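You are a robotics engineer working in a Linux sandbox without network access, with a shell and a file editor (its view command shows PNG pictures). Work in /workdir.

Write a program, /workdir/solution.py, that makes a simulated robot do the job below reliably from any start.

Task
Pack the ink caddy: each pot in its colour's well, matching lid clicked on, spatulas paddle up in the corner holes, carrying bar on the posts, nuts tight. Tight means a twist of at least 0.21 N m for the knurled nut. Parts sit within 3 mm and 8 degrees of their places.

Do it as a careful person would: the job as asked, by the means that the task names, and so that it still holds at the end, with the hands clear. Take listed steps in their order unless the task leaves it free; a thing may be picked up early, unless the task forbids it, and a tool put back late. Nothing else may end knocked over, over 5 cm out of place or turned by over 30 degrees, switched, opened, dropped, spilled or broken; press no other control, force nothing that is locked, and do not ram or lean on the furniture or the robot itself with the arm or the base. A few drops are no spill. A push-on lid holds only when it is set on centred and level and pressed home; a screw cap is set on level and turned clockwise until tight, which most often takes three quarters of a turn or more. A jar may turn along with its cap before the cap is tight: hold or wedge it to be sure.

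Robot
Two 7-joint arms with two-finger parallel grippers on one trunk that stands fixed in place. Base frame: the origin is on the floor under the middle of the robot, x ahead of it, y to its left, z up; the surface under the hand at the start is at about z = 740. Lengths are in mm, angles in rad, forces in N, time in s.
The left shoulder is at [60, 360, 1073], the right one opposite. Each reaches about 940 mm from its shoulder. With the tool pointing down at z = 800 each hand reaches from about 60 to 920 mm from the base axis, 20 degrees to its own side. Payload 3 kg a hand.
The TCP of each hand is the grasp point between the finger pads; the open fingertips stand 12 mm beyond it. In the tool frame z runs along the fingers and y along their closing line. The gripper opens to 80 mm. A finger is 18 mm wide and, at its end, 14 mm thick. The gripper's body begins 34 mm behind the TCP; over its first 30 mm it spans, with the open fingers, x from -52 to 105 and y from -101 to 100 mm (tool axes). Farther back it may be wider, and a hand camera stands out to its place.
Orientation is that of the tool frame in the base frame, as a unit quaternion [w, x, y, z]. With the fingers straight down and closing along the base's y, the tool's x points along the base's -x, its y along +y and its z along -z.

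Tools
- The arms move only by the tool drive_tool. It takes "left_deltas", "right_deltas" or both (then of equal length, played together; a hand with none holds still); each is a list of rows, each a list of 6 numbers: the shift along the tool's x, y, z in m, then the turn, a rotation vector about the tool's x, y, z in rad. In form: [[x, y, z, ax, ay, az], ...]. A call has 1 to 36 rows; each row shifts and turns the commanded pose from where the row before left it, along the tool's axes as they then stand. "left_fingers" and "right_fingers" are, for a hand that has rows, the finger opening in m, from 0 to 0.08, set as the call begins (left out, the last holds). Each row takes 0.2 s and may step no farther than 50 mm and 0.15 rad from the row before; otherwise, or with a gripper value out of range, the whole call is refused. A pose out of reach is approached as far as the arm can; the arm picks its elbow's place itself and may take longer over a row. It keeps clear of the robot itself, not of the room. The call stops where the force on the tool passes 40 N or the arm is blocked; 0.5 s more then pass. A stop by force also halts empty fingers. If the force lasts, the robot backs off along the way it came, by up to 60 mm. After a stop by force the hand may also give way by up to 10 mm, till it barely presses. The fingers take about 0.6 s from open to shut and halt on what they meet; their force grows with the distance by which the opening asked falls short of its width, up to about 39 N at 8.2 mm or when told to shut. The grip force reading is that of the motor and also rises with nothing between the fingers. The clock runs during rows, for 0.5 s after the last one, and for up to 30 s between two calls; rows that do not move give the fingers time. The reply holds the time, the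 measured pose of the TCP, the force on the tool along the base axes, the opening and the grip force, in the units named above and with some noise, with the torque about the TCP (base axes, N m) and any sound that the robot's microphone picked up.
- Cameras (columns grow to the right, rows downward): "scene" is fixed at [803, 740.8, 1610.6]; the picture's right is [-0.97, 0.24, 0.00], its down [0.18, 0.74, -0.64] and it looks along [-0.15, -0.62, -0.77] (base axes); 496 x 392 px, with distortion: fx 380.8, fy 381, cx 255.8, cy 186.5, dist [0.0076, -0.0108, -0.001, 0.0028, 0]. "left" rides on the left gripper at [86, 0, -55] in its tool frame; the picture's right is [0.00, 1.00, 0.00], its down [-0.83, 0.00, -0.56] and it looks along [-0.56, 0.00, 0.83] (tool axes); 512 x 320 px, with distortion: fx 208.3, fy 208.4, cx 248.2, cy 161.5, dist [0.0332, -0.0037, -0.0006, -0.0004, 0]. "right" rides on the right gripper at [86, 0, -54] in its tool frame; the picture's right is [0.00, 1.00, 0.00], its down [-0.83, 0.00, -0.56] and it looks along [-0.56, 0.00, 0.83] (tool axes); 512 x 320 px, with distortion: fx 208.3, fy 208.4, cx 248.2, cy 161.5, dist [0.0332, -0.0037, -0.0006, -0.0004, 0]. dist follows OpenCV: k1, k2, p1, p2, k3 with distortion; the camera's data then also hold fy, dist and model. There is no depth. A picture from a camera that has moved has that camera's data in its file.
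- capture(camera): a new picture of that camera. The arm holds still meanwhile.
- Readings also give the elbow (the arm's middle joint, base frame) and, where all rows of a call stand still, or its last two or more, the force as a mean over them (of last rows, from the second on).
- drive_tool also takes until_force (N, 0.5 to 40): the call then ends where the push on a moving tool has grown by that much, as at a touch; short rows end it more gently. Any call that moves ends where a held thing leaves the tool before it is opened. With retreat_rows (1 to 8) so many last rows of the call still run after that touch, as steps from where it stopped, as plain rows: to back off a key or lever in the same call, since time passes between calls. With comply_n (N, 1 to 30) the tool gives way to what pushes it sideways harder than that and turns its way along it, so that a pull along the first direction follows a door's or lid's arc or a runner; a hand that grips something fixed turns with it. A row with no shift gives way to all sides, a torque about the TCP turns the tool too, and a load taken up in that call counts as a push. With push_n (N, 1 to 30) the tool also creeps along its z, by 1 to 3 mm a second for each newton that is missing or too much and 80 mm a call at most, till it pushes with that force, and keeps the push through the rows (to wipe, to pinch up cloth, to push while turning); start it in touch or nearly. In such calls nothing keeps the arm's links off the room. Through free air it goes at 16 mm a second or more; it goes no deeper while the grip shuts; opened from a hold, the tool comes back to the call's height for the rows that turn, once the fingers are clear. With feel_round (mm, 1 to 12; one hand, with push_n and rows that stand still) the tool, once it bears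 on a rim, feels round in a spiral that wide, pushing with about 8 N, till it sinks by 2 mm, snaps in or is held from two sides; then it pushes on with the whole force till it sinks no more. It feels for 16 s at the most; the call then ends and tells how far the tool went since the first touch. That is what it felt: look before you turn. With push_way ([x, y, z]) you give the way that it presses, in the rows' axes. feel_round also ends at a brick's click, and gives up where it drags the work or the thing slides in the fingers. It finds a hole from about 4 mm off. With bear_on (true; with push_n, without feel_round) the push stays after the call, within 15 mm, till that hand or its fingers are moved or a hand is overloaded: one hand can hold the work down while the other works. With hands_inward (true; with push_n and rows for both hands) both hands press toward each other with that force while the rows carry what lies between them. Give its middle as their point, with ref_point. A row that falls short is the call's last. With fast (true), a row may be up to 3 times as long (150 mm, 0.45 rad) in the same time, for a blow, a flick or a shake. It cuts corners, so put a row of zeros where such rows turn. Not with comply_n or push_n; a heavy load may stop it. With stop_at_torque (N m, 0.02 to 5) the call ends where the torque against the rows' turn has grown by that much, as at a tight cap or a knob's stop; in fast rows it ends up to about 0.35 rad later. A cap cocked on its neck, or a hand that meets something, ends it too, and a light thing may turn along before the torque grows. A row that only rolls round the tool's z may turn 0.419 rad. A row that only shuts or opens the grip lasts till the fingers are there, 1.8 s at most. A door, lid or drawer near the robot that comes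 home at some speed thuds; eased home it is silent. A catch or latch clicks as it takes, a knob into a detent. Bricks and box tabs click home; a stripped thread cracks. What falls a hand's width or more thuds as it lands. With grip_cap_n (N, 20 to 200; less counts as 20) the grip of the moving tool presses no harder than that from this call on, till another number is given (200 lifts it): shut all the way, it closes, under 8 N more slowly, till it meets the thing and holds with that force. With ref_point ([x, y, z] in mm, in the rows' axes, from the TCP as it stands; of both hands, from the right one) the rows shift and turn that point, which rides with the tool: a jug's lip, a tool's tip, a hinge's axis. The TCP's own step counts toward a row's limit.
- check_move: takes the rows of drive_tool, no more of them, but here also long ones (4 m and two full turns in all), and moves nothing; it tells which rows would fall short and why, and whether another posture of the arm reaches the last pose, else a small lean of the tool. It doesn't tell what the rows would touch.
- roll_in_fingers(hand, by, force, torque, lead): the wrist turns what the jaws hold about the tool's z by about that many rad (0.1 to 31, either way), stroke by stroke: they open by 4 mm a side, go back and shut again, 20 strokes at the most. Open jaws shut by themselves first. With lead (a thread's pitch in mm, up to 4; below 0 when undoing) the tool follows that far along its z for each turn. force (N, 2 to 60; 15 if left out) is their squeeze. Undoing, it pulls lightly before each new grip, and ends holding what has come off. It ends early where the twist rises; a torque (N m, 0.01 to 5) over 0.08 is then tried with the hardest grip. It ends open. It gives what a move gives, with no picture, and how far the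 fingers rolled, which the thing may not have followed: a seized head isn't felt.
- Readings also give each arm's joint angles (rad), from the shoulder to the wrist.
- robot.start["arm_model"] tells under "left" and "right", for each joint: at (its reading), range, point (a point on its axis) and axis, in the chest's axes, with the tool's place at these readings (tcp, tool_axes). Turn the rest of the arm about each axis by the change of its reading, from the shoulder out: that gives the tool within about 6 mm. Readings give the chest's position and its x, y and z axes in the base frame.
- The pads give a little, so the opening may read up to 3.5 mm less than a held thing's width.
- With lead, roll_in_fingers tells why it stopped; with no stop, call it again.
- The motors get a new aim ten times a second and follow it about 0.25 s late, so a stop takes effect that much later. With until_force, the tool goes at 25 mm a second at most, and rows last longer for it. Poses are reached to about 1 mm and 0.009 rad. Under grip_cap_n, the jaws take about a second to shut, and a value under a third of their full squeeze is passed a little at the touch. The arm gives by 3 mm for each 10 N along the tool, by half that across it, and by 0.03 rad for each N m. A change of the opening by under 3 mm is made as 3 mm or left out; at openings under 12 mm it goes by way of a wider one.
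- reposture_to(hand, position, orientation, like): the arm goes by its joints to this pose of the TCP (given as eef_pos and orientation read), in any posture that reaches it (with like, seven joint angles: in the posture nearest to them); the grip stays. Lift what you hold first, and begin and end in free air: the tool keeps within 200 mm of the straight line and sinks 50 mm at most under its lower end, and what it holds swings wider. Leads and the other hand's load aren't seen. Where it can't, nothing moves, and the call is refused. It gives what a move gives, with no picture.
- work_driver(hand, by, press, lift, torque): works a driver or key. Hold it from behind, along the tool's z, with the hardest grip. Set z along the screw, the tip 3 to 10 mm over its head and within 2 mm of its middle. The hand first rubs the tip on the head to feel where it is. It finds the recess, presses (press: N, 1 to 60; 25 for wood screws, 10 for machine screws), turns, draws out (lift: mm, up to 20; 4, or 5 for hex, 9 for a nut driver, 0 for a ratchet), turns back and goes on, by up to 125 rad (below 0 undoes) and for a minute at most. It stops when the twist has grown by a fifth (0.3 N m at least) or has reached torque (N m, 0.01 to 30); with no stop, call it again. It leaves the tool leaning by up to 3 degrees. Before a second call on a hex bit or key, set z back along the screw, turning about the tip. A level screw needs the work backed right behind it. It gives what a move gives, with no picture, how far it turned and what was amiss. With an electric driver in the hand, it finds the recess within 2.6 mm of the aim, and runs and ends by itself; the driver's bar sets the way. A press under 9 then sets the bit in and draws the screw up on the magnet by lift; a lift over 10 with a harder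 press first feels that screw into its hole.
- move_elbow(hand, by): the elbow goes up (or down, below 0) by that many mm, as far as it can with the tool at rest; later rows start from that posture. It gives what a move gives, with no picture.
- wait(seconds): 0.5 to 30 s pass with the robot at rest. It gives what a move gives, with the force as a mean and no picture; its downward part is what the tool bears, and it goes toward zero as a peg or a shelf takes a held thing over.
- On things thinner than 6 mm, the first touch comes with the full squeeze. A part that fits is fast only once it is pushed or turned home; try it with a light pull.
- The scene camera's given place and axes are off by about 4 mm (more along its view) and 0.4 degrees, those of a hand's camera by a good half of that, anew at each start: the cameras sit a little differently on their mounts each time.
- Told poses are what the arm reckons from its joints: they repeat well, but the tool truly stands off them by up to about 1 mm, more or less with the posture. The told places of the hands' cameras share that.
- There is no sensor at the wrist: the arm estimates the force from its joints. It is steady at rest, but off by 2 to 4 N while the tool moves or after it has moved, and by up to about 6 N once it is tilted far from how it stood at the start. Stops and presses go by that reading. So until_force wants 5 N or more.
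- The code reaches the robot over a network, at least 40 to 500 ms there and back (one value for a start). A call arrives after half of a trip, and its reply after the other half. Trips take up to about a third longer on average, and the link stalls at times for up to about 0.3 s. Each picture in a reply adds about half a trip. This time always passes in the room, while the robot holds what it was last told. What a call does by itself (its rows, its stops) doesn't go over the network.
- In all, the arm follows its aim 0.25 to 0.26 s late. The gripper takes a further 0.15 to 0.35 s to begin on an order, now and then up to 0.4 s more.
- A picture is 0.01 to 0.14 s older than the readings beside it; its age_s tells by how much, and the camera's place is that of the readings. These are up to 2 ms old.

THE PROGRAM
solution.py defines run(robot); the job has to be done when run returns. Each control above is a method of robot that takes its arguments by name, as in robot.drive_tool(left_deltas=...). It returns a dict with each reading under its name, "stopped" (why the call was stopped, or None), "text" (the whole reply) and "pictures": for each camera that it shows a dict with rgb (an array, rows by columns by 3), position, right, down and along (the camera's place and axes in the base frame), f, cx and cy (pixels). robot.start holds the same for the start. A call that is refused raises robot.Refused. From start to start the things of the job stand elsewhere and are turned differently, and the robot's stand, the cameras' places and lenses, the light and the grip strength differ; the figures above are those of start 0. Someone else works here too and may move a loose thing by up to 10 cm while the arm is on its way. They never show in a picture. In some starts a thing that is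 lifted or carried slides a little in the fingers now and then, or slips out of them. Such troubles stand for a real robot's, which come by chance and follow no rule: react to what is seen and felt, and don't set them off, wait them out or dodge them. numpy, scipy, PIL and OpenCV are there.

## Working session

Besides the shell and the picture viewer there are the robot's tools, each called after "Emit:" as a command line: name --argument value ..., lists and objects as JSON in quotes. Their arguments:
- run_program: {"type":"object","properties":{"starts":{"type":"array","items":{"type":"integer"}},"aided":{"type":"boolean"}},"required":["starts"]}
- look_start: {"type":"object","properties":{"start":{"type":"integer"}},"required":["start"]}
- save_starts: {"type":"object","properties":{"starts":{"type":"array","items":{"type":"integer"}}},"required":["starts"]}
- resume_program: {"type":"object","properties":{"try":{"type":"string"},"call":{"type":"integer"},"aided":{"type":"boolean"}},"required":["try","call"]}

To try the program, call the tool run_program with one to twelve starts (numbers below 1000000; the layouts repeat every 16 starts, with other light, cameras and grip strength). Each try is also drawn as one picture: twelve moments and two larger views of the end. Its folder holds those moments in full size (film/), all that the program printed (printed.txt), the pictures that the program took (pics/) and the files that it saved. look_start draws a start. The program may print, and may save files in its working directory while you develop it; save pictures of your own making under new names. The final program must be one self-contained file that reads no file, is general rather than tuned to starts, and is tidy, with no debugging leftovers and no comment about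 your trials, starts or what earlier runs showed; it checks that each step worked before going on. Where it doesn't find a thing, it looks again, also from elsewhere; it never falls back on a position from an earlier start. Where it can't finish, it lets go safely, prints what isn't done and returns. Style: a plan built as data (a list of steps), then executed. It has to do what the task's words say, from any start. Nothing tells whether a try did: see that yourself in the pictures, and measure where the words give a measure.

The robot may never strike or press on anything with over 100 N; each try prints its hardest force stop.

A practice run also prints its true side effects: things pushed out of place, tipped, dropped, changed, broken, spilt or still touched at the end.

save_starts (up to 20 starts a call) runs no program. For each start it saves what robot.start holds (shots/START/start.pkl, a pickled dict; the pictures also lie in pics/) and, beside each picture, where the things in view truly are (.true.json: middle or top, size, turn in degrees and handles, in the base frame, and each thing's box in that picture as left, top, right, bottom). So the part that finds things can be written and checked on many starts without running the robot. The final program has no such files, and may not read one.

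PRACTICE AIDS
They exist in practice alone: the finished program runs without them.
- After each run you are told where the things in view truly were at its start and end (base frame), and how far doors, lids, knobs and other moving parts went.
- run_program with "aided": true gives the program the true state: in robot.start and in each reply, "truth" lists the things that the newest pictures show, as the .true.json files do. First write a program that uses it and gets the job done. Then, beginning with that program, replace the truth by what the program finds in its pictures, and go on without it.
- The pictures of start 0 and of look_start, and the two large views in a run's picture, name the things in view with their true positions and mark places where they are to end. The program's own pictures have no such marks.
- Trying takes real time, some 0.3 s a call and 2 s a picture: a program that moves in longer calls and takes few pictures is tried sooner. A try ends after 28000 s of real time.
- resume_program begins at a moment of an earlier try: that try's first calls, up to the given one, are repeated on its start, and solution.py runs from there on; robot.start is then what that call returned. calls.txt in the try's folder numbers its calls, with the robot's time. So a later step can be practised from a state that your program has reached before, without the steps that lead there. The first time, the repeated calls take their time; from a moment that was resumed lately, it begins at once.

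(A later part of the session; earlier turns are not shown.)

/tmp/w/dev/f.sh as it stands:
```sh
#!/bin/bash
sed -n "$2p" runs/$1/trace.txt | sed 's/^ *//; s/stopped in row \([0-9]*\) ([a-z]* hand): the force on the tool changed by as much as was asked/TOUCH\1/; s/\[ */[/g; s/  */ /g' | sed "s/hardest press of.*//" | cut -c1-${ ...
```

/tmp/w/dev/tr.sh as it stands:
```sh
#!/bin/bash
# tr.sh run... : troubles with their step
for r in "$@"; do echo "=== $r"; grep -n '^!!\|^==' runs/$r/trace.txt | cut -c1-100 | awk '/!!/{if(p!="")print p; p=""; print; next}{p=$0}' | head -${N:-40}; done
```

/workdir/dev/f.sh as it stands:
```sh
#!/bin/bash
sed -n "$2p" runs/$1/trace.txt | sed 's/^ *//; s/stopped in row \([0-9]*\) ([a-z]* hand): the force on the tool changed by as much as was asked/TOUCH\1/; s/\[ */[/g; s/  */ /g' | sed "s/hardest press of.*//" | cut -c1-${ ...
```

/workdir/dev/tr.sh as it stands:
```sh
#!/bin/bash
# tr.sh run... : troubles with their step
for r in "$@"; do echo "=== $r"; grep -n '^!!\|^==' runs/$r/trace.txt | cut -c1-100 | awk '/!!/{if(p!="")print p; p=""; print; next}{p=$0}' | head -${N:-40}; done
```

Emit:
run_program --starts '[155,156,157,158,159,160,161,162,163,164,165,166]'

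```text
start 155: the program ran to its end; ended at 2037 s after 761 calls; force stops 0; side effects: none; picture: runs/019_start155/film.png
truly, at the start (base frame, mm): red ink pot middle [801.0, 351.0, 777.0], turned -159.0 degrees; yellow ink pot middle [572.0, 284.0, 777.0], turned 100.0 degrees; blue ink pot middle [693.0, 406.0, 777.0], turned 39.0 degrees; green ink pot middle [778.0, 433.0, 777.0], turned 164.0 degrees; black ink pot middle [671.0, 335.0, 777.0], turned -90.0 degrees; pink ink pot middle [549.0, 406.0, 777.0], turned 130.0 degrees; pot spatula middle [616.0, 505.0, 810.0], turned -90.0 degrees; pot spatula middle [691.0, 505.0, 810.0], turned -90.0 degrees; pot spatula middle [616.0, -290.0, 810.0], turned -90.0 degrees; pot spatula middle [691.0, -290.0, 810.0], turned -90.0 degrees; carrying bar middle [833.0, 110.0, 765.0], turned -90.0 degrees; red lid middle [581.0, -203.0, 758.0], turned -90.0 degrees; yellow lid middle [804.0, -216.0, 758.0], turned 120.0 degrees; blue lid middle [557.0, -93.0, 758.0], turned 126.0 degrees; green lid middle [671.0, -115.0, 758.0], turned -90.0 degrees; black lid middle [661.0, -213.0, 758.0], turned 149.0 degrees
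truly, at the end (base frame, mm): red ink pot middle [744.0, 184.0, 783.0], turned -168.0 degrees; yellow ink pot middle [745.0, 110.0, 783.0], turned -30.0 degrees; blue ink pot middle [746.0, 36.0, 783.0], turned 179.0 degrees; green ink pot middle [664.0, 184.0, 783.0], turned 134.0 degrees; black ink pot middle [665.0, 111.0, 783.0], turned -155.0 degrees; pink ink pot middle [665.0, 36.0, 783.0], turned 102.0 degrees; pot spatula middle [636.0, 245.0, 816.0], turned 24.0 degrees; pot spatula middle [761.0, 247.0, 816.0], turned -90.0 degrees; pot spatula middle [640.0, -26.0, 816.0], turned -90.0 degrees; pot spatula middle [763.0, -26.0, 816.0], turned -90.0 degrees; carrying bar middle [701.0, 111.0, 849.0], turned -89.0 degrees; red lid middle [744.0, 184.0, 806.0], turned -79.0 degrees; yellow lid middle [745.0, 110.0, 806.0], turned -110.0 degrees; blue lid middle [746.0, 36.0, 806.0], turned 17.0 degrees; green lid middle [664.0, 184.0, 806.0], turned -70.0 degrees; black lid middle [665.0, 111.0, 806.0], turned 169.0 degrees
The caddy is packed.
real 3743 cpu 327 troubles 32

start 156: the program ran to its end; ended at 1754 s after 621 calls; force stops 0; side effects: none; picture: runs/019_start156/film.png
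truly, at the start (base frame, mm): red ink pot middle [721.0, 333.0, 777.0], turned -86.0 degrees; yellow ink pot middle [506.0, 325.0, 777.0], turned 3.0 degrees; blue ink pot middle [728.0, 413.0, 777.0], turned -54.0 degrees; green ink pot middle [499.0, 246.0, 777.0], turned -61.0 degrees; black ink pot middle [617.0, 364.0, 777.0], turned -120.0 degrees; pink ink pot middle [531.0, 420.0, 777.0], turned -90.0 degrees; pot spatula middle [566.0, 505.0, 810.0], turned -90.0 degrees; pot spatula middle [641.0, 505.0, 810.0], turned -90.0 degrees; pot spatula middle [566.0, -290.0, 810.0], turned -90.0 degrees; pot spatula middle [641.0, -290.0, 810.0], turned -90.0 degrees; carrying bar middle [783.0, 110.0, 765.0], turned -90.0 degrees; red lid middle [484.0, -199.0, 758.0], turned -56.0 degrees; yellow lid middle [711.0, -203.0, 758.0], turned -90.0 degrees; blue lid middle [531.0, -115.0, 758.0], turned -90.0 degrees; green lid middle [621.0, -115.0, 758.0], turned -90.0 degrees; black lid middle [621.0, -203.0, 758.0], turned -90.0 degrees
truly, at the end (base frame, mm): red ink pot middle [695.0, 183.0, 783.0], turned -96.0 degrees; yellow ink pot middle [695.0, 110.0, 783.0], turned -17.0 degrees; blue ink pot middle [695.0, 37.0, 783.0], turned -127.0 degrees; green ink pot middle [614.0, 183.0, 783.0], turned -61.0 degrees; black ink pot middle [614.0, 109.0, 783.0], turned -140.0 degrees; pink ink pot middle [615.0, 37.0, 783.0], turned -141.0 degrees; pot spatula middle [589.0, 246.0, 816.0], turned -93.0 degrees; pot spatula middle [712.0, 246.0, 816.0], turned -90.0 degrees; pot spatula middle [552.0, -61.0, 758.0], turned 64.0 degrees; pot spatula middle [713.0, -25.0, 816.0], turned 180.0 degrees; carrying bar middle [651.0, 110.0, 849.0], turned -90.0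 degrees; red lid middle [695.0, 183.0, 806.0], turned -26.0 degrees; yellow lid middle [695.0, 110.0, 806.0], turned -60.0 degrees; blue lid middle [695.0, 37.0, 806.0], turned -56.0 degrees; green lid middle [614.0, 183.0, 806.0], turned -69.0 degrees; black lid middle [614.0, 109.0, 806.0], turned -65.0 degrees
failed spatula
Not done: spatula
real 3073 cpu 172 troubles 26

start 157: the program ran to its end; ended at 1965 s after 718 calls; force stops 0; side effects: none; picture: runs/019_start157/film.png
truly, at the start (base frame, mm): red ink pot middle [751.0, 289.0, 777.0], turned 56.0 degrees; yellow ink pot middle [568.0, 349.0, 777.0], turned 61.0 degrees; blue ink pot middle [685.0, 388.0, 777.0], turned -69.0 degrees; green ink pot middle [803.0, 375.0, 777.0], turned 109.0 degrees; black ink pot middle [671.0, 285.0, 777.0], turned -90.0 degrees; pink ink pot middle [537.0, 206.0, 777.0], turned 155.0 degrees; pot spatula middle [616.0, 455.0, 810.0], turned -90.0 degrees; pot spatula middle [691.0, 455.0, 810.0], turned -90.0 degrees; pot spatula middle [616.0, -340.0, 810.0], turned -90.0 degrees; pot spatula middle [691.0, -340.0, 810.0], turned -90.0 degrees; carrying bar middle [833.0, 60.0, 765.0], turned -90.0 degrees; red lid middle [554.0, -260.0, 758.0], turned 156.0 degrees; yellow lid middle [761.0, -253.0, 758.0], turned -90.0 degrees; blue lid middle [547.0, -173.0, 758.0], turned 95.0 degrees; green lid middle [671.0, -165.0, 758.0], turned -90.0 degrees; black lid middle [671.0, -253.0, 758.0], turned -90.0 degrees
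truly, at the end (base frame, mm): red ink pot middle [744.0, 135.0, 783.0], turned 37.0 degrees; yellow ink pot middle [744.0, 63.0, 783.0], turned -78.0 degrees; blue ink pot middle [745.0, -12.0, 783.0], turned -147.0 degrees; black ink pot middle [665.0, 61.0, 783.0], turned -109.0 degrees; pink ink pot middle [666.0, -14.0, 783.0], turned 145.0 degrees; pot spatula middle [638.0, 196.0, 816.0], turned -89.0 degrees; pot spatula middle [761.0, 197.0, 816.0], turned -90.0 degrees; pot spatula middle [606.0, -166.0, 758.0], turned 172.0 degrees; pot spatula middle [764.0, -75.0, 816.0], turned -91.0 degrees; carrying bar middle [700.0, 61.0, 849.0], turned -90.0 degrees; red lid middle [744.0, 135.0, 806.0], turned -155.0 degrees; yellow lid middle [744.0, 63.0, 806.0], turned -60.0 degrees; blue lid middle [745.0, -12.0, 806.0], turned 95.0 degrees; green lid middle [664.0, 134.0, 806.0], turned -70.0 degrees; black lid middle [665.0, 61.0, 806.0], turned -70.0 degrees; pink lid middle [666.0, -14.0, 806.0], turned -108.0 degrees
failed spatula
Not done: spatula
real 3430 cpu 205 troubles 32

start 158: the program ran to its end; ended at 2479 s after 899 calls; force stops 0; side effects: none; picture: runs/019_start158/film.png
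truly, at the start (base frame, mm): red ink pot middle [761.0, 385.0, 777.0], turned -90.0 degrees; yellow ink pot middle [549.0, 319.0, 777.0], turned 154.0 degrees; blue ink pot middle [671.0, 470.0, 777.0], turned -90.0 degrees; green ink pot middle [744.0, 485.0, 777.0], turned 138.0 degrees; black ink pot middle [649.0, 398.0, 777.0], turned 20.0 degrees; pink ink pot middle [543.0, 443.0, 777.0], turned -179.0 degrees; pot spatula middle [616.0, 555.0, 810.0], turned -90.0 degrees; pot spatula middle [691.0, 555.0, 810.0], turned -90.0 degrees; pot spatula middle [616.0, -240.0, 810.0], turned -90.0 degrees; pot spatula middle [691.0, -240.0, 810.0], turned -90.0 degrees; carrying bar middle [833.0, 160.0, 765.0], turned -90.0 degrees; red lid middle [531.0, -132.0, 758.0], turned -93.0 degrees; yellow lid middle [765.0, -165.0, 758.0], turned 108.0 degrees; blue lid middle [559.0, -27.0, 758.0], turned -132.0 degrees; green lid middle [671.0, -65.0, 758.0], turned -90.0 degrees; black lid middle [671.0, -153.0, 758.0], turned -90.0 degrees
truly, at the end (base frame, mm): red ink pot middle [744.0, 236.0, 783.0], turned -70.0 degrees; yellow ink pot middle [744.0, 163.0, 783.0], turned -148.0 degrees; blue ink pot middle [745.0, 88.0, 783.0], turned -110.0 degrees; green ink pot middle [663.0, 236.0, 783.0], turned 138.0 degrees; black ink pot middle [664.0, 161.0, 783.0], turned 26.0 degrees; pink ink pot middle [664.0, 88.0, 783.0], turned 152.0 degrees; pot spatula middle [637.0, 297.0, 816.0], turned -86.0 degrees; pot spatula middle [762.0, 297.0, 816.0], turned 133.0 degrees; pot spatula middle [639.0, 25.0, 816.0], turned -90.0 degrees; pot spatula middle [762.0, 25.0, 816.0], turned -7.0 degrees; carrying bar middle [700.0, 162.0, 849.0], turned -90.0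 degrees; red lid middle [744.0, 236.0, 806.0], turned 126.0 degrees; yellow lid middle [744.0, 163.0, 806.0], turned 147.0 degrees; blue lid middle [745.0, 88.0, 806.0], turned 118.0 degrees; green lid middle [663.0, 236.0, 806.0], turned -40.0 degrees; black lid middle [664.0, 161.0, 806.0], turned -57.0 degrees
The caddy is packed.
real 4385 cpu 686 troubles 40

start 159: the program ran to its end; ended at 1459 s after 530 calls; force stops 0; side effects: none; picture: runs/019_start159/film.png
truly, at the start (base frame, mm): red ink pot middle [481.0, 163.0, 777.0], turned -24.0 degrees; yellow ink pot middle [481.0, 280.0, 777.0], turned -34.0 degrees; blue ink pot middle [653.0, 362.0, 777.0], turned -159.0 degrees; green ink pot middle [759.0, 366.0, 777.0], turned 176.0 degrees; black ink pot middle [580.0, 292.0, 777.0], turned 11.0 degrees; pink ink pot middle [531.0, 370.0, 777.0], turned -90.0 degrees; pot spatula middle [566.0, 455.0, 810.0], turned -90.0 degrees; pot spatula middle [641.0, 455.0, 810.0], turned -90.0 degrees; pot spatula middle [566.0, -340.0, 810.0], turned -90.0 degrees; pot spatula middle [641.0, -340.0, 810.0], turned -90.0 degrees; carrying bar middle [783.0, 60.0, 765.0], turned -90.0 degrees; red lid middle [531.0, -253.0, 758.0], turned -90.0 degrees; yellow lid middle [691.0, -166.0, 758.0], turned -8.0 degrees; blue lid middle [748.0, -265.0, 758.0], turned 103.0 degrees; green lid middle [578.0, -152.0, 758.0], turned 118.0 degrees; black lid middle [608.0, -251.0, 758.0], turned 10.0 degrees
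truly, at the end (base frame, mm): red ink pot middle [695.0, 135.0, 783.0], turned 16.0 degrees; yellow ink pot middle [694.0, 60.0, 783.0], turned -25.0 degrees; blue ink pot middle [695.0, -13.0, 783.0], turned 131.0 degrees; pink ink pot middle [616.0, -13.0, 783.0], turned -140.0 degrees; pot spatula middle [588.0, 197.0, 816.0], turned 86.0 degrees; pot spatula middle [712.0, 196.0, 816.0], turned -91.0 degrees; pot spatula middle [588.0, -76.0, 816.0], turned -78.0 degrees; pot spatula middle [714.0, -75.0, 816.0], turned -90.0 degrees; carrying bar middle [651.0, 60.0, 849.0], turned -90.0 degrees; red lid middle [695.0, 135.0, 806.0], turned -30.0 degrees; yellow lid middle [694.0, 60.0, 806.0], turned -6.0 degrees; blue lid middle [695.0, -13.0, 806.0], turned 123.0 degrees; green lid middle [615.0, 134.0, 806.0], turned 152.0 degrees; black lid middle [616.0, 61.0, 806.0], turned 30.0 degrees; pink lid middle [616.0, -13.0, 806.0], turned -63.0 degrees; knurled nut middle [651.0, -76.0, 863.0], turned 105.0 degrees
The caddy is packed.
real 2750 cpu 98 troubles 15

start 160: the program ran to its end; ended at 1781 s after 626 calls; force stops 0; side effects: none; picture: runs/019_start160/film.png
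truly, at the start (base frame, mm): red ink pot middle [811.0, 335.0, 777.0], turned -90.0 degrees; yellow ink pot middle [631.0, 335.0, 777.0], turned -90.0 degrees; blue ink pot middle [756.0, 405.0, 777.0], turned -40.0 degrees; green ink pot middle [874.0, 408.0, 777.0], turned -54.0 degrees; black ink pot middle [721.0, 335.0, 777.0], turned -90.0 degrees; pink ink pot middle [616.0, 424.0, 777.0], turned -11.0 degrees; pot spatula middle [666.0, 505.0, 810.0], turned -90.0 degrees; pot spatula middle [741.0, 505.0, 810.0], turned -90.0 degrees; pot spatula middle [666.0, -290.0, 810.0], turned -90.0 degrees; pot spatula middle [741.0, -290.0, 810.0], turned -90.0 degrees; carrying bar middle [883.0, 110.0, 765.0], turned -90.0 degrees; red lid middle [631.0, -203.0, 758.0], turned -90.0 degrees; yellow lid middle [866.0, -203.0, 758.0], turned 85.0 degrees; blue lid middle [594.0, -125.0, 758.0], turned -149.0 degrees; green lid middle [721.0, -115.0, 758.0], turned -90.0 degrees; black lid middle [721.0, -203.0, 758.0], turned -90.0 degrees
truly, at the end (base frame, mm): red ink pot middle [796.0, 184.0, 783.0], turned -102.0 degrees; yellow ink pot middle [796.0, 110.0, 783.0], turned -110.0 degrees; blue ink pot middle [797.0, 36.0, 783.0], turned -50.0 degrees; green ink pot middle [715.0, 183.0, 783.0], turned -44.0 degrees; black ink pot middle [717.0, 110.0, 783.0], turned -110.0 degrees; pink ink pot middle [716.0, 36.0, 783.0], turned -41.0 degrees; pot spatula middle [689.0, 247.0, 816.0], turned -90.0 degrees; pot spatula middle [813.0, 245.0, 816.0], turned -148.0 degrees; pot spatula middle [689.0, -27.0, 816.0], turned -90.0 degrees; pot spatula middle [813.0, -26.0, 816.0], turned -90.0 degrees; carrying bar middle [753.0, 109.0, 849.0], turned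 -90.0 degrees; red lid middle [796.0, 184.0, 806.0], turned -69.0 degrees; yellow lid middle [796.0, 110.0, 806.0], turned 115.0 degrees; blue lid middle [797.0, 36.0, 806.0], turned -79.0 degrees; green lid middle [715.0, 183.0, 806.0], turned -90.0 degrees; black lid middle [717.0, 110.0, 806.0], turned -36.0 degrees
The caddy is packed.
real 3130 cpu 125 troubles 23

start 161: the program ran to its end; ended at 1534 s after 611 calls; force stops 0; side effects: none; picture: runs/019_start161/film.png
truly, at the start (base frame, mm): red ink pot middle [557.0, 210.0, 777.0], turned -78.0 degrees; yellow ink pot middle [581.0, 335.0, 777.0], turned -90.0 degrees; blue ink pot middle [826.0, 401.0, 777.0], turned 106.0 degrees; green ink pot middle [741.0, 416.0, 777.0], turned -5.0 degrees; black ink pot middle [648.0, 314.0, 777.0], turned -2.0 degrees; pink ink pot middle [584.0, 409.0, 777.0], turned 11.0 degrees; pot spatula middle [616.0, 505.0, 810.0], turned -90.0 degrees; pot spatula middle [691.0, 505.0, 810.0], turned -90.0 degrees; pot spatula middle [616.0, -290.0, 810.0], turned -90.0 degrees; pot spatula middle [691.0, -290.0, 810.0], turned -90.0 degrees; carrying bar middle [833.0, 110.0, 765.0], turned -90.0 degrees; red lid middle [558.0, -197.0, 758.0], turned -173.0 degrees; yellow lid middle [761.0, -203.0, 758.0], turned -90.0 degrees; blue lid middle [581.0, -115.0, 758.0], turned -90.0 degrees; green lid middle [671.0, -115.0, 758.0], turned -90.0 degrees; black lid middle [671.0, -203.0, 758.0], turned -90.0 degrees
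truly, at the end (base frame, mm): red ink pot middle [745.0, 184.0, 783.0], turned -109.0 degrees; yellow ink pot middle [744.0, 110.0, 783.0], turned -110.0 degrees; blue ink pot middle [745.0, 35.0, 783.0], turned -93.0 degrees; green ink pot middle [665.0, 186.0, 783.0], turned -35.0 degrees; black ink pot middle [664.0, 111.0, 783.0], turned -21.0 degrees; pink ink pot middle [665.0, 37.0, 783.0], turned -20.0 degrees; pot spatula middle [640.0, 247.0, 816.0], turned 88.0 degrees; pot spatula middle [764.0, 246.0, 816.0], turned 165.0 degrees; pot spatula middle [637.0, -26.0, 816.0], turned -89.0 degrees; pot spatula middle [761.0, -26.0, 816.0], turned -90.0 degrees; carrying bar middle [701.0, 110.0, 849.0], turned -90.0 degrees; red lid middle [745.0, 184.0, 806.0], turned -143.0 degrees; yellow lid middle [744.0, 110.0, 806.0], turned -59.0 degrees; blue lid middle [745.0, 35.0, 806.0], turned -90.0 degrees; green lid middle [665.0, 186.0, 806.0], turned -40.0 degrees; black lid middle [664.0, 111.0, 806.0], turned -72.0 degrees
failed nut
Not done: nut
real 2426 cpu 121 troubles 26

start 162: the program ran to its end; ended at 1451 s after 531 calls; force stops 0; side effects: none; picture: runs/019_start162/film.png
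truly, at the start (base frame, mm): red ink pot middle [811.0, 285.0, 777.0], turned -90.0 degrees; yellow ink pot middle [603.0, 226.0, 777.0], turned 162.0 degrees; blue ink pot middle [699.0, 360.0, 777.0], turned -91.0 degrees; green ink pot middle [811.0, 370.0, 777.0], turned -90.0 degrees; black ink pot middle [721.0, 285.0, 777.0], turned -90.0 degrees; pink ink pot middle [594.0, 293.0, 777.0], turned -92.0 degrees; pot spatula middle [666.0, 455.0, 810.0], turned -90.0 degrees; pot spatula middle [741.0, 455.0, 810.0], turned -90.0 degrees; pot spatula middle [666.0, -340.0, 810.0], turned -90.0 degrees; pot spatula middle [741.0, -340.0, 810.0], turned -90.0 degrees; carrying bar middle [883.0, 60.0, 765.0], turned -90.0 degrees; red lid middle [631.0, -253.0, 758.0], turned -90.0 degrees; yellow lid middle [861.0, -259.0, 758.0], turned 4.0 degrees; blue lid middle [649.0, -171.0, 758.0], turned 100.0 degrees; green lid middle [721.0, -165.0, 758.0], turned -90.0 degrees; black lid middle [721.0, -253.0, 758.0], turned -90.0 degrees
truly, at the end (base frame, mm): red ink pot middle [796.0, 133.0, 783.0], turned -51.0 degrees; yellow ink pot middle [795.0, 59.0, 783.0], turned 172.0 degrees; blue ink pot middle [795.0, -14.0, 783.0], turned 169.0 degrees; green ink pot middle [716.0, 133.0, 783.0], turned -110.0 degrees; black ink pot middle [715.0, 59.0, 783.0], turned -70.0 degrees; pink ink pot middle [715.0, -14.0, 783.0], turned -114.0 degrees; pot spatula middle [690.0, 195.0, 816.0], turned -90.0 degrees; pot spatula middle [814.0, 195.0, 816.0], turned -90.0 degrees; pot spatula middle [690.0, -77.0, 816.0], turned -90.0 degrees; pot spatula middle [813.0, -78.0, 816.0], turned -90.0 degrees; carrying bar middle [752.0, 59.0, 849.0], turned -90.0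 degrees; red lid middle [796.0, 133.0, 806.0], turned 13.0 degrees; yellow lid middle [795.0, 59.0, 806.0], turned 74.0 degrees; blue lid middle [795.0, -14.0, 806.0], turned -65.0 degrees; green lid middle [716.0, 133.0, 806.0], turned -70.0 degrees; black lid middle [715.0, 59.0, 806.0], turned -70.0 degrees
The caddy is packed.
real 2723 cpu 87 troubles 14

start 163: the program ran to its end; ended at 1649 s after 728 calls; force stops 0; side effects: none; picture: runs/019_start163/film.png
truly, at the start (base frame, mm): red ink pot middle [711.0, 335.0, 777.0], turned -90.0 degrees; yellow ink pot middle [506.0, 244.0, 777.0], turned -166.0 degrees; blue ink pot middle [543.0, 311.0, 777.0], turned -89.0 degrees; green ink pot middle [730.0, 434.0, 777.0], turned 56.0 degrees; black ink pot middle [621.0, 335.0, 777.0], turned -90.0 degrees; pink ink pot middle [556.0, 405.0, 777.0], turned 14.0 degrees; pot spatula middle [566.0, 505.0, 810.0], turned -90.0 degrees; pot spatula middle [641.0, 505.0, 810.0], turned -90.0 degrees; pot spatula middle [566.0, -290.0, 810.0], turned -90.0 degrees; pot spatula middle [641.0, -290.0, 810.0], turned -90.0 degrees; carrying bar middle [783.0, 110.0, 765.0], turned -90.0 degrees; red lid middle [501.0, -210.0, 758.0], turned -122.0 degrees; yellow lid middle [706.0, -187.0, 758.0], turned 6.0 degrees; blue lid middle [484.0, -110.0, 758.0], turned 175.0 degrees; green lid middle [621.0, -115.0, 758.0], turned -90.0 degrees; black lid middle [604.0, -217.0, 758.0], turned -123.0 degrees
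truly, at the end (base frame, mm): red ink pot middle [695.0, 184.0, 783.0], turned -110.0 degrees; yellow ink pot middle [695.0, 110.0, 783.0], turned -176.0 degrees; blue ink pot middle [695.0, 36.0, 783.0], turned -110.0 degrees; green ink pot middle [616.0, 184.0, 783.0], turned 25.0 degrees; black ink pot middle [615.0, 111.0, 783.0], turned -110.0 degrees; pink ink pot middle [615.0, 38.0, 783.0], turned -38.0 degrees; pot spatula middle [589.0, 246.0, 816.0], turned -88.0 degrees; pot spatula middle [713.0, 246.0, 816.0], turned 157.0 degrees; pot spatula middle [588.0, -26.0, 816.0], turned -91.0 degrees; pot spatula middle [712.0, -25.0, 816.0], turned -91.0 degrees; carrying bar middle [651.0, 110.0, 849.0], turned -90.0 degrees; red lid middle [695.0, 184.0, 806.0], turned -72.0 degrees; yellow lid middle [695.0, 110.0, 806.0], turned 64.0 degrees; blue lid middle [695.0, 36.0, 806.0], turned -155.0 degrees; green lid middle [616.0, 184.0, 806.0], turned -70.0 degrees; black lid middle [615.0, 111.0, 806.0], turned -97.0 degrees
the nut is not found
The caddy is packed.
real 2656 cpu 177 troubles 26

start 164: the program ran to its end; ended at 1410 s after 475 calls; force stops 0; side effects: none; picture: runs/019_start164/film.png
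truly, at the start (base frame, mm): red ink pot middle [811.0, 335.0, 777.0], turned -90.0 degrees; yellow ink pot middle [631.0, 335.0, 777.0], turned -90.0 degrees; blue ink pot middle [721.0, 420.0, 777.0], turned -90.0 degrees; green ink pot middle [837.0, 408.0, 777.0], turned 120.0 degrees; black ink pot middle [727.0, 344.0, 777.0], turned 92.0 degrees; pink ink pot middle [581.0, 417.0, 777.0], turned 47.0 degrees; pot spatula middle [666.0, 505.0, 810.0], turned -90.0 degrees; pot spatula middle [741.0, 505.0, 810.0], turned -90.0 degrees; pot spatula middle [666.0, -290.0, 810.0], turned -90.0 degrees; pot spatula middle [741.0, -290.0, 810.0], turned -90.0 degrees; carrying bar middle [883.0, 110.0, 765.0], turned -90.0 degrees; red lid middle [631.0, -203.0, 758.0], turned -90.0 degrees; yellow lid middle [867.0, -218.0, 758.0], turned 50.0 degrees; blue lid middle [631.0, -115.0, 758.0], turned -90.0 degrees; green lid middle [721.0, -115.0, 758.0], turned -90.0 degrees; black lid middle [721.0, -203.0, 758.0], turned -90.0 degrees
truly, at the end (base frame, mm): red ink pot middle [796.0, 185.0, 783.0], turned -50.0 degrees; yellow ink pot middle [796.0, 109.0, 783.0], turned -81.0 degrees; blue ink pot middle [796.0, 37.0, 783.0], turned 169.0 degrees; green ink pot middle [716.0, 184.0, 783.0], turned 100.0 degrees; black ink pot middle [716.0, 110.0, 783.0], turned 73.0 degrees; pink ink pot middle [716.0, 36.0, 783.0], turned 17.0 degrees; pot spatula middle [690.0, 246.0, 816.0], turned -90.0 degrees; pot spatula middle [813.0, 247.0, 816.0], turned -90.0 degrees; pot spatula middle [689.0, -26.0, 816.0], turned -88.0 degrees; pot spatula middle [813.0, -27.0, 816.0], turned 88.0 degrees; carrying bar middle [752.0, 110.0, 849.0], turned -90.0 degrees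; red lid middle [796.0, 185.0, 806.0], turned -60.0 degrees; yellow lid middle [796.0, 109.0, 806.0], turned 119.0 degrees; blue lid middle [796.0, 37.0, 806.0], turned -110.0 degrees; green lid middle [716.0, 184.0, 806.0], turned -90.0 degrees; black lid middle [716.0, 110.0, 806.0], turned 29.0 degrees
The caddy is packed.
real 2553 cpu 74 troubles 8

start 165: the program ran to its end; ended at 2414 s after 904 calls; force stops 0; side effects: none; picture: runs/019_start165/film.png
truly, at the start (base frame, mm): red ink pot middle [712.0, 439.0, 777.0], turned 16.0 degrees; yellow ink pot middle [553.0, 345.0, 777.0], turned -65.0 degrees; blue ink pot middle [621.0, 420.0, 777.0], turned -90.0 degrees; green ink pot middle [779.0, 353.0, 777.0], turned -10.0 degrees; black ink pot middle [621.0, 335.0, 777.0], turned -90.0 degrees; pink ink pot middle [516.0, 242.0, 777.0], turned -4.0 degrees; pot spatula middle [566.0, 505.0, 810.0], turned -90.0 degrees; pot spatula middle [641.0, 505.0, 810.0], turned -90.0 degrees; pot spatula middle [566.0, -290.0, 810.0], turned -90.0 degrees; pot spatula middle [641.0, -290.0, 810.0], turned -90.0 degrees; carrying bar middle [783.0, 110.0, 765.0], turned -90.0 degrees; red lid middle [531.0, -203.0, 758.0], turned -90.0 degrees; yellow lid middle [754.0, -206.0, 758.0], turned -148.0 degrees; blue lid middle [531.0, -115.0, 758.0], turned -90.0 degrees; green lid middle [621.0, -115.0, 758.0], turned -90.0 degrees; black lid middle [621.0, -203.0, 758.0], turned -90.0 degrees
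truly, at the end (base frame, mm): red ink pot middle [695.0, 185.0, 783.0], turned -4.0 degrees; yellow ink pot middle [694.0, 111.0, 783.0], turned -78.0 degrees; blue ink pot middle [695.0, 37.0, 783.0], turned -159.0 degrees; pot spatula middle [589.0, 248.0, 816.0], turned -91.0 degrees; pot spatula middle [712.0, 247.0, 816.0], turned -165.0 degrees; pot spatula middle [589.0, -24.0, 816.0], turned -90.0 degrees; pot spatula middle [713.0, -25.0, 816.0], turned 14.0 degrees; carrying bar middle [650.0, 111.0, 849.0], turned -90.0 degrees; red lid middle [695.0, 185.0, 806.0], turned -36.0 degrees; yellow lid middle [694.0, 111.0, 806.0], turned -128.0 degrees; blue lid middle [695.0, 37.0, 806.0], turned -168.0 degrees; green lid middle [615.0, 185.0, 806.0], turned -59.0 degrees; black lid middle [615.0, 112.0, 806.0], turned -77.0 degrees; pink lid middle [616.0, 38.0, 806.0], turned -90.0 degrees; knurled nut middle [651.0, 247.0, 863.0], turned -166.0 degrees; knurled nut middle [650.0, -25.0, 863.0], turned -20.0 degrees
The caddy is packed.
real 4194 cpu 255 troubles 36

start 166: the program ran to its end; ended at 1712 s after 652 calls; force stops 0; side effects: none; picture: runs/019_start166/film.png
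truly, at the start (base frame, mm): red ink pot middle [698.0, 273.0, 777.0], turned 48.0 degrees; yellow ink pot middle [531.0, 235.0, 777.0], turned -90.0 degrees; blue ink pot middle [510.0, 135.0, 777.0], turned 81.0 degrees; green ink pot middle [614.0, 322.0, 777.0], turned -136.0 degrees; black ink pot middle [621.0, 235.0, 777.0], turned -90.0 degrees; pink ink pot middle [531.0, 320.0, 777.0], turned -90.0 degrees; pot spatula middle [566.0, 405.0, 810.0], turned -90.0 degrees; pot spatula middle [641.0, 405.0, 810.0], turned -90.0 degrees; pot spatula middle [566.0, -390.0, 810.0], turned -90.0 degrees; pot spatula middle [641.0, -390.0, 810.0], turned -90.0 degrees; carrying bar middle [783.0, 10.0, 765.0], turned -90.0 degrees; red lid middle [501.0, -303.0, 758.0], turned -120.0 degrees; yellow lid middle [711.0, -303.0, 758.0], turned -90.0 degrees; blue lid middle [500.0, -197.0, 758.0], turned 101.0 degrees; green lid middle [621.0, -215.0, 758.0], turned -90.0 degrees; black lid middle [595.0, -304.0, 758.0], turned 89.0 degrees
truly, at the end (base frame, mm): red ink pot middle [695.0, 85.0, 783.0], turned 48.0 degrees; yellow ink pot middle [695.0, 11.0, 783.0], turned -97.0 degrees; blue ink pot middle [694.0, -64.0, 783.0], turned 59.0 degrees; green ink pot middle [615.0, 85.0, 783.0], turned -156.0 degrees; black ink pot middle [616.0, 12.0, 783.0], turned -110.0 degrees; pink ink pot middle [614.0, -63.0, 783.0], turned -110.0 degrees; pot spatula middle [594.0, 142.0, 816.0], turned -94.0 degrees; pot spatula middle [713.0, 146.0, 816.0], turned 89.0 degrees; pot spatula middle [588.0, -126.0, 816.0], turned -90.0 degrees; pot spatula middle [712.0, -125.0, 816.0], turned -170.0 degrees; carrying bar middle [652.0, 9.0, 849.0], turned -90.0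 degrees; red lid middle [695.0, 85.0, 806.0], turned 8.0 degrees; yellow lid middle [695.0, 11.0, 806.0], turned -59.0 degrees; blue lid middle [694.0, -64.0, 806.0], turned 101.0 degrees; green lid middle [615.0, 85.0, 806.0], turned -71.0 degrees; black lid middle [616.0, 12.0, 806.0], turned 99.0 degrees
The caddy is packed.
real 3085 cpu 204 troubles 25
```

```bash
cd /workdir && N=70 dev/tr.sh 019_start156 019_start157 019_start161 019_start163
```

```text
=== 019_start156
83:== seat blue pot [727.6 413.4 752.1 y0.0 t0.0]
99:!! INDUCED DROP
100:!! TROUBLE the left arm was stopped: the held thing left the tool
103:!! LOST blue pot [795.8 345.3 788.0 y-56.8 t0.2]
183:== seat yellow pot [505.3 325.6 752.4 y0.0 t0.0]
190:!! LOST yellow pot [505.3 325.6 752.4 y0.0 t0.0]
390:== click_on black lid [620.9 -202.4 751.6 y0.0 t0.0]
408:!! INDUCED DROP
409:!! TROUBLE the right arm was stopped: the held thing left the tool
412:!! LOST black lid [547.9 82.3 821.7 y-43.6 t0.4]
536:== click_on blue lid [530.3 -114.7 751.5 y0.0 t0.0]
552:!! INDUCED DROP
553:!! TROUBLE the right arm was stopped: the held thing left the tool
556:!! LOST blue lid [732.4 -52.9 826.0 y109.2 t0.3]
612:== seat spatula [641.4 -289.1 752.1 y1.1 t0.1]
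627:!! INDUCED DROP
628:!! TROUBLE the right arm was stopped: the held thing left the tool
631:!! LOST spatula [747.8 -89.5 764.9 y-1.4 t0.2]
682:== seat spatula [567.7 -289.2 752.0 y-0.5 t0.0]
696:!! INDUCED DROP
697:!! TROUBLE the right arm was stopped: the held thing left the tool
700:!! LOST spatula [589.3 -25.1 791.9 y-0.0 t0.1]
707:== seat spatula None
735:!! TROUBLE the hand met something above the spatula
743:== seat spatula [603.6 -86.2 758.9 y167.5 t92.1]
753:!! TROUBLE the hand met something above the spatula
761:== seat spatula [600.9 -85.3 760.9 y161.3 t94.1]
781:!! TROUBLE the hand met something above the spatula
790:!! FAILED spatula
818:== seat spatula [565.7 505.8 752.1 y-1.1 t0.0]
832:!! INDUCED DROP
833:!! TROUBLE the left arm was stopped: the held thing left the tool
836:!! LOST spatula [532.7 395.7 766.1 y0.3 t0.5]
916:== screw_on nut [438.1 118.7 740.0 y0.0 t0.0]
931:!! INDUCED DROP
932:!! TROUBLE the left arm was stopped: the held thing left the tool
935:!! LOST nut [641.4 343.1 838.2 y-14.4 t0.1]
=== 019_start157
57:== seat carrying bar [833.3 60.9 759.8 y0.0 t0.0]
75:!! TROUBLE the left arm was stopped: stopped in row 1 (left hand): the held thing left the tool; 
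78:!! LOST carrying bar [390.3 196.2 753.2 y-0.1 t6.8]
132:== seat blue pot [684.6 388.7 752.4 y0.0 t0.0]
139:!! LOST blue pot [684.6 388.7 752.4 y0.0 t0.0]
219:== seat yellow pot [567.4 350.3 752.3 y0.0 t0.0]
234:!! INDUCED DROP
235:!! TROUBLE the left arm was stopped: the held thing left the tool
238:!! LOST yellow pot [652.3 132.0 791.1 y46.1 t0.2]
349:== click_on red lid [554.0 -258.8 751.8 y0.0 t0.0]
365:!! TROUBLE the left arm was stopped: stopped in row 18 (left hand): the held thing left the tool
368:!! LOST red lid [571.8 89.1 790.7 y44.7 t0.3]
568:== click_on pink lid [761.5 -162.5 751.7 y0.0 t0.0]
583:!! INDUCED DROP
584:!! TROUBLE the right arm was stopped: the held thing left the tool
587:!! LOST pink lid [602.5 -83.0 819.9 y-65.4 t0.1]
646:== seat spatula [616.6 -338.2 752.0 y-1.2 t0.0]
661:!! INDUCED DROP
662:!! TROUBLE the right arm was stopped: the held thing left the tool
665:!! LOST spatula [606.9 -160.5 766.2 y-0.4 t0.4]
672:== seat spatula None
702:!! TROUBLE the hand met something above the spatula
711:== seat spatula [598.7 -221.4 756.4 y84.6 t89.5]
722:!! TROUBLE the hand met something above the spatula
731:== seat spatula [598.5 -221.2 756.6 y83.0 t89.7]
742:!! TROUBLE the hand met something above the spatula
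751:!! FAILED spatula
752:== seat spatula [692.9 -340.4 752.0 y-0.3 t0.1]
767:!! INDUCED DROP
768:!! TROUBLE the right arm was stopped: the held thing left the tool
771:!! LOST spatula [778.9 -140.3 766.0 y0.8 t0.1]
878:== seat carrying bar [392.0 196.0 740.4 y-0.6 t0.9]
893:!! INDUCED DROP
894:!! TROUBLE the left arm was stopped: the held thing left the tool
897:!! LOST carrying bar [568.2 118.5 843.0 y-0.1 t0.1]
903:== seat carrying bar None
932:!! TROUBLE the left arm was stopped: stopped in row 3 (left hand): the held thing left the tool;
935:!! LOST carrying bar [489.1 140.0 797.3 y-179.3 t1.6]
985:== screw_on nut [493.2 -40.8 740.0 y0.0 t0.0]
1000:!! INDUCED DROP
1001:!! TROUBLE the left arm was stopped: the held thing left the tool
1004:!! LOST nut [539.8 240.0 794.5 y-145.2 t0.0]
1116:== screw_on nut [577.4 -97.4 753.2 y0.0 t0.0]
1131:!! INDUCED DROP
1132:!! TROUBLE the left arm was stopped: the held thing left the tool
1135:!! LOST nut [678.8 -70.7 881.2 y-11.3 t0.4]
=== 019_start161
113:== seat blue pot [826.8 401.4 752.0 y0.0 t0.0]
129:!! INDUCED DROP
130:!! TROUBLE the left arm was stopped: the held thing left the tool
133:!! LOST blue pot [748.9 59.4 789.8 y-97.9 t0.3]
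364:== click_on yellow lid [761.5 -202.6 751.7 y0.0 t0.0]
381:!! INDUCED DROP
382:!! TROUBLE the right arm was stopped: the held thing left the tool
385:!! LOST yellow lid [556.2 -22.2 776.8 y25.3 t0.6]
510:== click_on pink lid [831.2 -113.9 751.6 y0.0 t0.0]
523:!! INDUCED DROP
524:!! TROUBLE the right arm was stopped: the held thing left the tool
527:!! LOST pink lid [828.3 -114.4 766.8 y-0.1 t0.2]
534:== click_on pink lid None
558:!! LOST pink lid [828.8 -114.7 751.4 y0.0 t0.0]
659:== seat spatula [616.5 505.1 752.0 y-3.0 t0.1]
675:!! INDUCED DROP
676:!! TROUBLE the left arm was stopped: the held thing left the tool
679:!! LOST spatula [583.3 395.2 766.1 y-0.4 t0.1]
737:== seat spatula [691.7 505.8 751.9 y-3.2 t0.1]
751:!! INDUCED DROP
752:!! TROUBLE the left arm was stopped: the held thing left the tool
755:!! LOST spatula [789.9 401.6 766.3 y0.7 t0.2]
855:== screw_on nut [489.3 160.8 739.9 y0.0 t0.0]
872:!! INDUCED DROP
873:!! TROUBLE the left arm was stopped: the held thing left the tool
876:!! LOST nut [703.3 269.1 881.8 y-140.4 t0.1]
882:== screw_on nut None
908:!! TROUBLE the hand met something above the nut
916:== screw_on nut [704.7 308.0 752.0 y0.0 t0.0]
926:!! TROUBLE the hand met something above the nut
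934:== screw_on nut [704.7 307.8 751.9 y0.0 t0.0]
944:!! TROUBLE the hand met something above the nut
952:!! FAILED nut
953:== screw_on nut [464.6 -16.1 739.9 y0.0 t0.0]
965:!! INDUCED DROP
966:!! TROUBLE the left arm was stopped: the held thing left the tool
969:!! LOST nut [464.7 -15.5 767.3 y-40.0 t0.0]
=== 019_start163
224:== seat green pot [731.2 433.5 752.2 y0.0 t0.0]
231:!! LOST green pot [731.2 433.5 752.2 y0.0 t0.0]
264:!! INDUCED DROP
265:!! TROUBLE the left arm was stopped: the held thing left the tool
268:!! LOST green pot [552.4 314.5 766.3 y-86.4 t0.3]
385:== click_on black lid [603.6 -217.7 751.7 y0.0 t0.0]
402:!! INDUCED DROP
403:!! TROUBLE the right arm was stopped: the held thing left the tool
406:!! LOST black lid [555.6 -108.7 779.1 y11.7 t0.1]
467:== click_on yellow lid [705.4 -187.5 751.7 y0.0 t0.0]
483:!! INDUCED DROP
484:!! TROUBLE the right arm was stopped: the held thing left the tool
487:!! LOST yellow lid [746.7 -83.0 791.7 y117.1 t0.2]
636:== seat spatula [566.0 -290.3 751.9 y0.4 t0.1]
649:!! INDUCED DROP
650:!! TROUBLE the right arm was stopped: the held thing left the tool
653:!! LOST spatula [565.9 -290.7 783.9 y-0.1 t0.0]
710:== seat spatula [642.0 504.9 752.1 y-0.3 t0.0]
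726:!! INDUCED DROP
727:!! TROUBLE the left arm was stopped: the held thing left the tool
730:!! LOST spatula [708.8 436.6 766.7 y-0.6 t0.1]
820:== seat spatula [566.6 505.6 752.0 y0.1 t0.1]
834:!! INDUCED DROP
835:!! TROUBLE the left arm was stopped: the held thing left the tool
838:!! LOST spatula [557.0 409.3 766.1 y-0.3 t0.1]
915:== screw_on nut [447.9 121.8 739.9 y0.0 t0.0]
932:!! INDUCED DROP
933:!! TROUBLE the left arm was stopped: the held thing left the tool
936:!! LOST nut [447.6 122.9 766.6 y-170.0 t0.1]
942:== screw_on nut None
1082:!! TROUBLE the nut is not found
1086:== screw_on nut [513.3 104.1 751.6 y0.0 t0.0]
1100:!! INDUCED DROP
1101:!! TROUBLE the right arm was stopped: the held thing left the tool
1104:!! LOST nut [499.7 -91.1 767.5 y20.8 t0.1]
```

```bash
cd /workdir && ls runs/019_start166 && grep -n "^==\|^!!" runs/019_start166/trace.txt | grep -A8 spatula | cut -c1-120 | head -60; cat dev/stats.py | head -40
```

```text
calls.txt
cases.pkl
film
film.png
log.pkl
pics
printed.txt
solution.py
trace.txt
678:== seat spatula [566.5 -388.1 751.9 y-0.1 t0.0]
705:== seat spatula [642.9 -387.8 752.2 y-0.2 t0.1]
719:!! INDUCED DROP
720:!! TROUBLE the right arm was stopped: the held thing left the tool
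723:!! LOST spatula [714.0 -123.2 789.5 y0.2 t0.3]
729:== seat spatula None
754:!! LOST spatula [773.8 -128.3 782.2 y141.4 t90.1]
755:!! DRAGGED True
823:== seat spatula [566.1 405.8 752.1 y-2.3 t0.0]
850:== seat spatula [641.7 405.7 752.0 y1.7 t0.1]
864:!! INDUCED DROP
865:!! TROUBLE the left arm was stopped: the held thing left the tool
868:!! LOST spatula [740.9 303.2 766.2 y0.6 t0.1]
874:== seat spatula None
941:== seat carrying bar [311.0 56.9 740.0 y-179.8 t0.0]
969:== screw_on nut [449.9 53.4 739.9 y0.0 t0.0]
987:!! INDUCED DROP
988:!! TROUBLE the left arm was stopped: the held thing left the tool
991:!! LOST nut [555.6 251.9 825.7 y-158.2 t0.1]
997:== screw_on nut None
1055:== screw_on nut [435.6 -32.8 739.7 y0.0 t0.0]
import sys,re,glob
for run in sys.argv[1:]:
    out=[]; n=0
    for l in open(f'runs/{run}/trace.txt'):
        if l.startswith('=='): w=l.split(); name=w[2][:3]+(w[3][0] if w[3][0].isalpha() else ''); n=0
        if 'pick ' in l: n=0
        if 'force=7' in l or 'feel' in l or 'round=' in l: n+=1
        if 'inserted' in l: out.append(f"{name}{n-1 if n>2 else ''}"+('' if max(abs(float(x)) for x in re.findall(r'-?\d+\.\d*',l))<1.6 else re.sub(r' +',' ',l[12:-1])))
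        if 'TROUBLE' in l: out.append(f"{name}!{n-1}")
    print(run,' '.join(out))
```

```bash
cd /workdir && dev/f.sh 019_start156 707,790 200
```

```text
== seat spatula None
hunt ['spatula']
#410 t883 l n7 [590.3 -25.6 992.2 y19.1 t5.4] F[0.8, 0.9, 1.6] o80.0 fingers=0.08 
#411 capture left
#412 t887 l n14 [590.1 -25.5 992.7 y-80.9 t5.6] F[1.2, 0.6, 1.3] o80.0 fingers=0.08 
#413 capture left
#414 t892 l n14 [589.5 -26.1 990.4 y178.9 t6.0] F[0.8, -0.4, 1.4] o80.0 fingers=0.08 
#415 capture left
measure nut [436.4 -53.7 740.0 y0.0 t0.0] d[-1.2 -1.6 -0. ] s0.78 n71
measure nut [436.4 118.7 740.1 y0.0 t0.0] d[-0.3 0.2 -0. ] s0.79 n72
rummage spatula #411 at [589.3 -25.3] mid [551. -60.5 756.7] t90 0.69 0.51 0.47 | other 0.39
pin_down
#416 t909 l n7 [551.2 -59.9 911.2 y-135.5 t6.1] F[0.9, 1.5, 0.5] o80.0 fingers=0.08 
#417 capture left
#418 t913 l n14 [551.0 -60.2 912.4 y-40.7 t5.9] F[0.7, 0.5, 0.4] o80.0 fingers=0.08 
#419 capture left
#420 t916 l n13 [551.0 -60.2 912.8 y49.7 t5.7] F[0.6, -0.5, 0.1] o80.0 fingers=0.08 
#421 capture left
closer spatula #417 at [551. -60.5] mid [551.3 -60.7 757.7] t91 0.70 0.69 0.69 | other 0.29
pinned spatula [603.9 -86.9 758.0 y169.5 t91.1] 0.70
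hunted []
#422 t935 l n11 [591.8 -80.3 911.2 y-26.2 t2.9] F[0.7, 0.6, 0.9] o38.6 fingers=0.038 
#423 t939 l n9 [591.6 -81.9 832.4 y-26.2 t2.9] F[0.4, 1.2, 0.6] o38.6 force=12 
#424 capture left
measure spatula [603.6 -86.2 758.9 y167.5 t92.1] d[-0.3 0.7 0.9] s0.70 n91
pick spatula left cost 56.5 (0, 0, 14) (180, 88, 0) [591.0 -80.0 767.1 y-26.0 t4.1]
#425 t941 l n1 [590.8 -79.8 817.4 y-26.2 t4.4] F[1.1, 1.4, 0.6] o25.6 fingers=0.026 
#426 t944 l n15 [591.7 -80.8 775.6 y-26.0 t4.0] F[1.1, -0.7, 3.9] o25.6 force=7 TOUCH15
!! TROUBLE the hand met something above the spatula
recover
#427 t945 l n1 [591.7 -80.7 775.5 y-26.0 t4.0] F[0.9, -1.0, 4.3] o25.6 
#428 t947 l n1 [591.7 -80.8 775.9 y-26.0 t4.0] F[0.9, -0.8, 3.3] o30.6 fingers=0.0306 
#429 t949 l n7 [591.7 -79.9 910.7 y-26.0 t3.9] F[0.8, 0.1, 0.6] o30.6 
#430 t951 l n8 [650.4 110.9 975.9 y-22.8 t5.7] F[-0.2, -0.8, 0.8] o79.9 fingers=0.08 
#431 capture left
caddy True [651.1 110.4 751.8 y-0.0 t0.0] s0.79 n459
== seat spatula [603.6 -86.2 758.9 y167.5 t92.1]
hunt []
hunted []
#432 t968 l n25 [591.2 -80.4 912.4 y153.7 t0.3] F[0.9, 1.6, 0.2] o38.5 fingers=0.038 
#433 t973 l n10 [591.0 -80.2 831.4 y154.2 t0.2] F[0.3, -0.7, 0.4] o38.5 force=12 
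#434 capture left
measure spatula [600.9 -85.3 760.9 y161.3 t94.1] d[-2.7 0.8 2. ] s0.59 n118
pick spatula left cost 58.0 (0, 0, 14) (0, -92, 0) [588.3 -79.2 766.7 y153.9 t2.1]
#435 t974 l n1 [588.6 -78.6 817.0 y153.8 t2.0] F[0.4, 0.0, 0.7] o25.4 fingers=0.026 
#436 t978 l n15 [589.6 -79.8 777.1 y154.3 t2.4] F[0.2, 0.1, 1.2] o25.4 force=7 TOUCH14
!! TROUBLE the hand met something above the spatula
recover
#437 t979 l n1 [588.9 -78.9 777.3 y154.3 t2.4] F[1.0, 0.1, 1.8] o25.4 
#438 t980 l n1 [588.9 -78.9 777.3 y154.3 t2.4] F[1.0, 0.4, 1.3] o30.5 fingers=0.0304 
#439 t982 l n7 [590.1 -78.8 911.7 y154.2 t2.1] F[1.6, 0.1, -0.3] o30.5 
#440 t988 l n25 [651.9 110.6 975.0 y-23.0 t6.1] F[-0.2, 0.4, 0.8] o80.0 fingers=0.08 
#441 capture left
caddy True [651.1 110.3 751.8 y-0.0 t0.0] s0.80 n440
== seat spatula [600.9 -85.3 760.9 y161.3 t94.1]
hunt []
hunted []
#442 t1007 l n12 [400.0 560.5 1048.2 y30.1 t0.7] F[0.4, 0.2, 0.2] o80.0 
#443 t1011 r n12 [584.3 -86.7 912.1 y-26.0 t11.6] F[0.3, -0.4, -0.2] o38.0 fingers=0.038 
#444 t1016 r n9 [584.7 -84.4 833.7 y-26.0 t11.6] F[0.1, -0.4, 0.4] o38.0 force=12 
#445 capture right
measure spatula [604.3 -85.9 759.7 y165.3 t92.9] d[3.4 -0.6 -1.2] s0.64 n93
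hunt []
hunted []
#446 t1028 r n7 [581.9 -88.9 971.1 y-26.0 t11.6] F[-0.6, -0.6, 0.7] o38.0 
#447 t1031 r n8 [499.3 -341.3 1118.3 y0.2 t0.1] F[1.4, -1.0, -0.6] o38.0 
#448 t1034 r n0 [499.3 -339.9 1120.1 y-0.3 t0.3] F[0.5, -0.3, 0.7] o38.0 
#449 t1036 r n9 [590.5 -78.9 911.7 y-25.8 t0.8] F[0.0, -1.9, 1.1] o38.0 fingers=0.038 
#450 t1041 r n10 [591.2 -81.0 831.5 y-26.2 t0.9] F[0.7, -1.8, 1.2] o38.0 force=12 
#451 capture right
measure spatula [605.1 -86.3 758.7 y164.3 t92.0] d[0.8 -0.4 -1. ] s0.68 n99
pick spatula right cost 54.3 (0, 0, 14) (180, 92, 0) [592.6 -80.1 766.2 y-26.2 t0.0]
#452 t1042 r n1 [591.6 -80.7 815.4 y-26.2 t0.3] F[1.7, -1.7, 0.4] o26.0 fingers=0.026 
#453 t1046 r n15 [592.2 -80.6 770.1 y-26.3 t0.7] F[-0.2, -2.4, 1.0] o26.0 force=7 TOUCH15
!! TROUBLE the hand met something above the spatula
recover
#454 t1047 r n1 [592.3 -80.5 770.4 y-26.3 t0.6] F[-0.5, -2.4, 1.0] o26.0 
#455 t1049 r n1 [591.5 -80.3 770.7 y-26.5 t0.5] F[0.5, -3.1, 2.0] o31.0 fingers=0.031 
#456 t1051 r n7 [591.7 -79.2 911.4 y-26.3 t0.4] F[0.2, -1.0, -0.4] o31.0 
#457 t1055 r n13 [400.8 -560.6 1049.0 y-29.8 t0.2] F[1.4, -0.6, 0.8] o31.0 
#458 t1059 l n12 [650.7 111.0 975.0 y-22.9 t6.3] F[0.5, 1.2, -0.1] o80.0 fingers=0.08 
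#459 capture left
caddy True [650.8 110.5 751.8 y-0.0 t0.0] s0.80 n481
!! FAILED spatula
```

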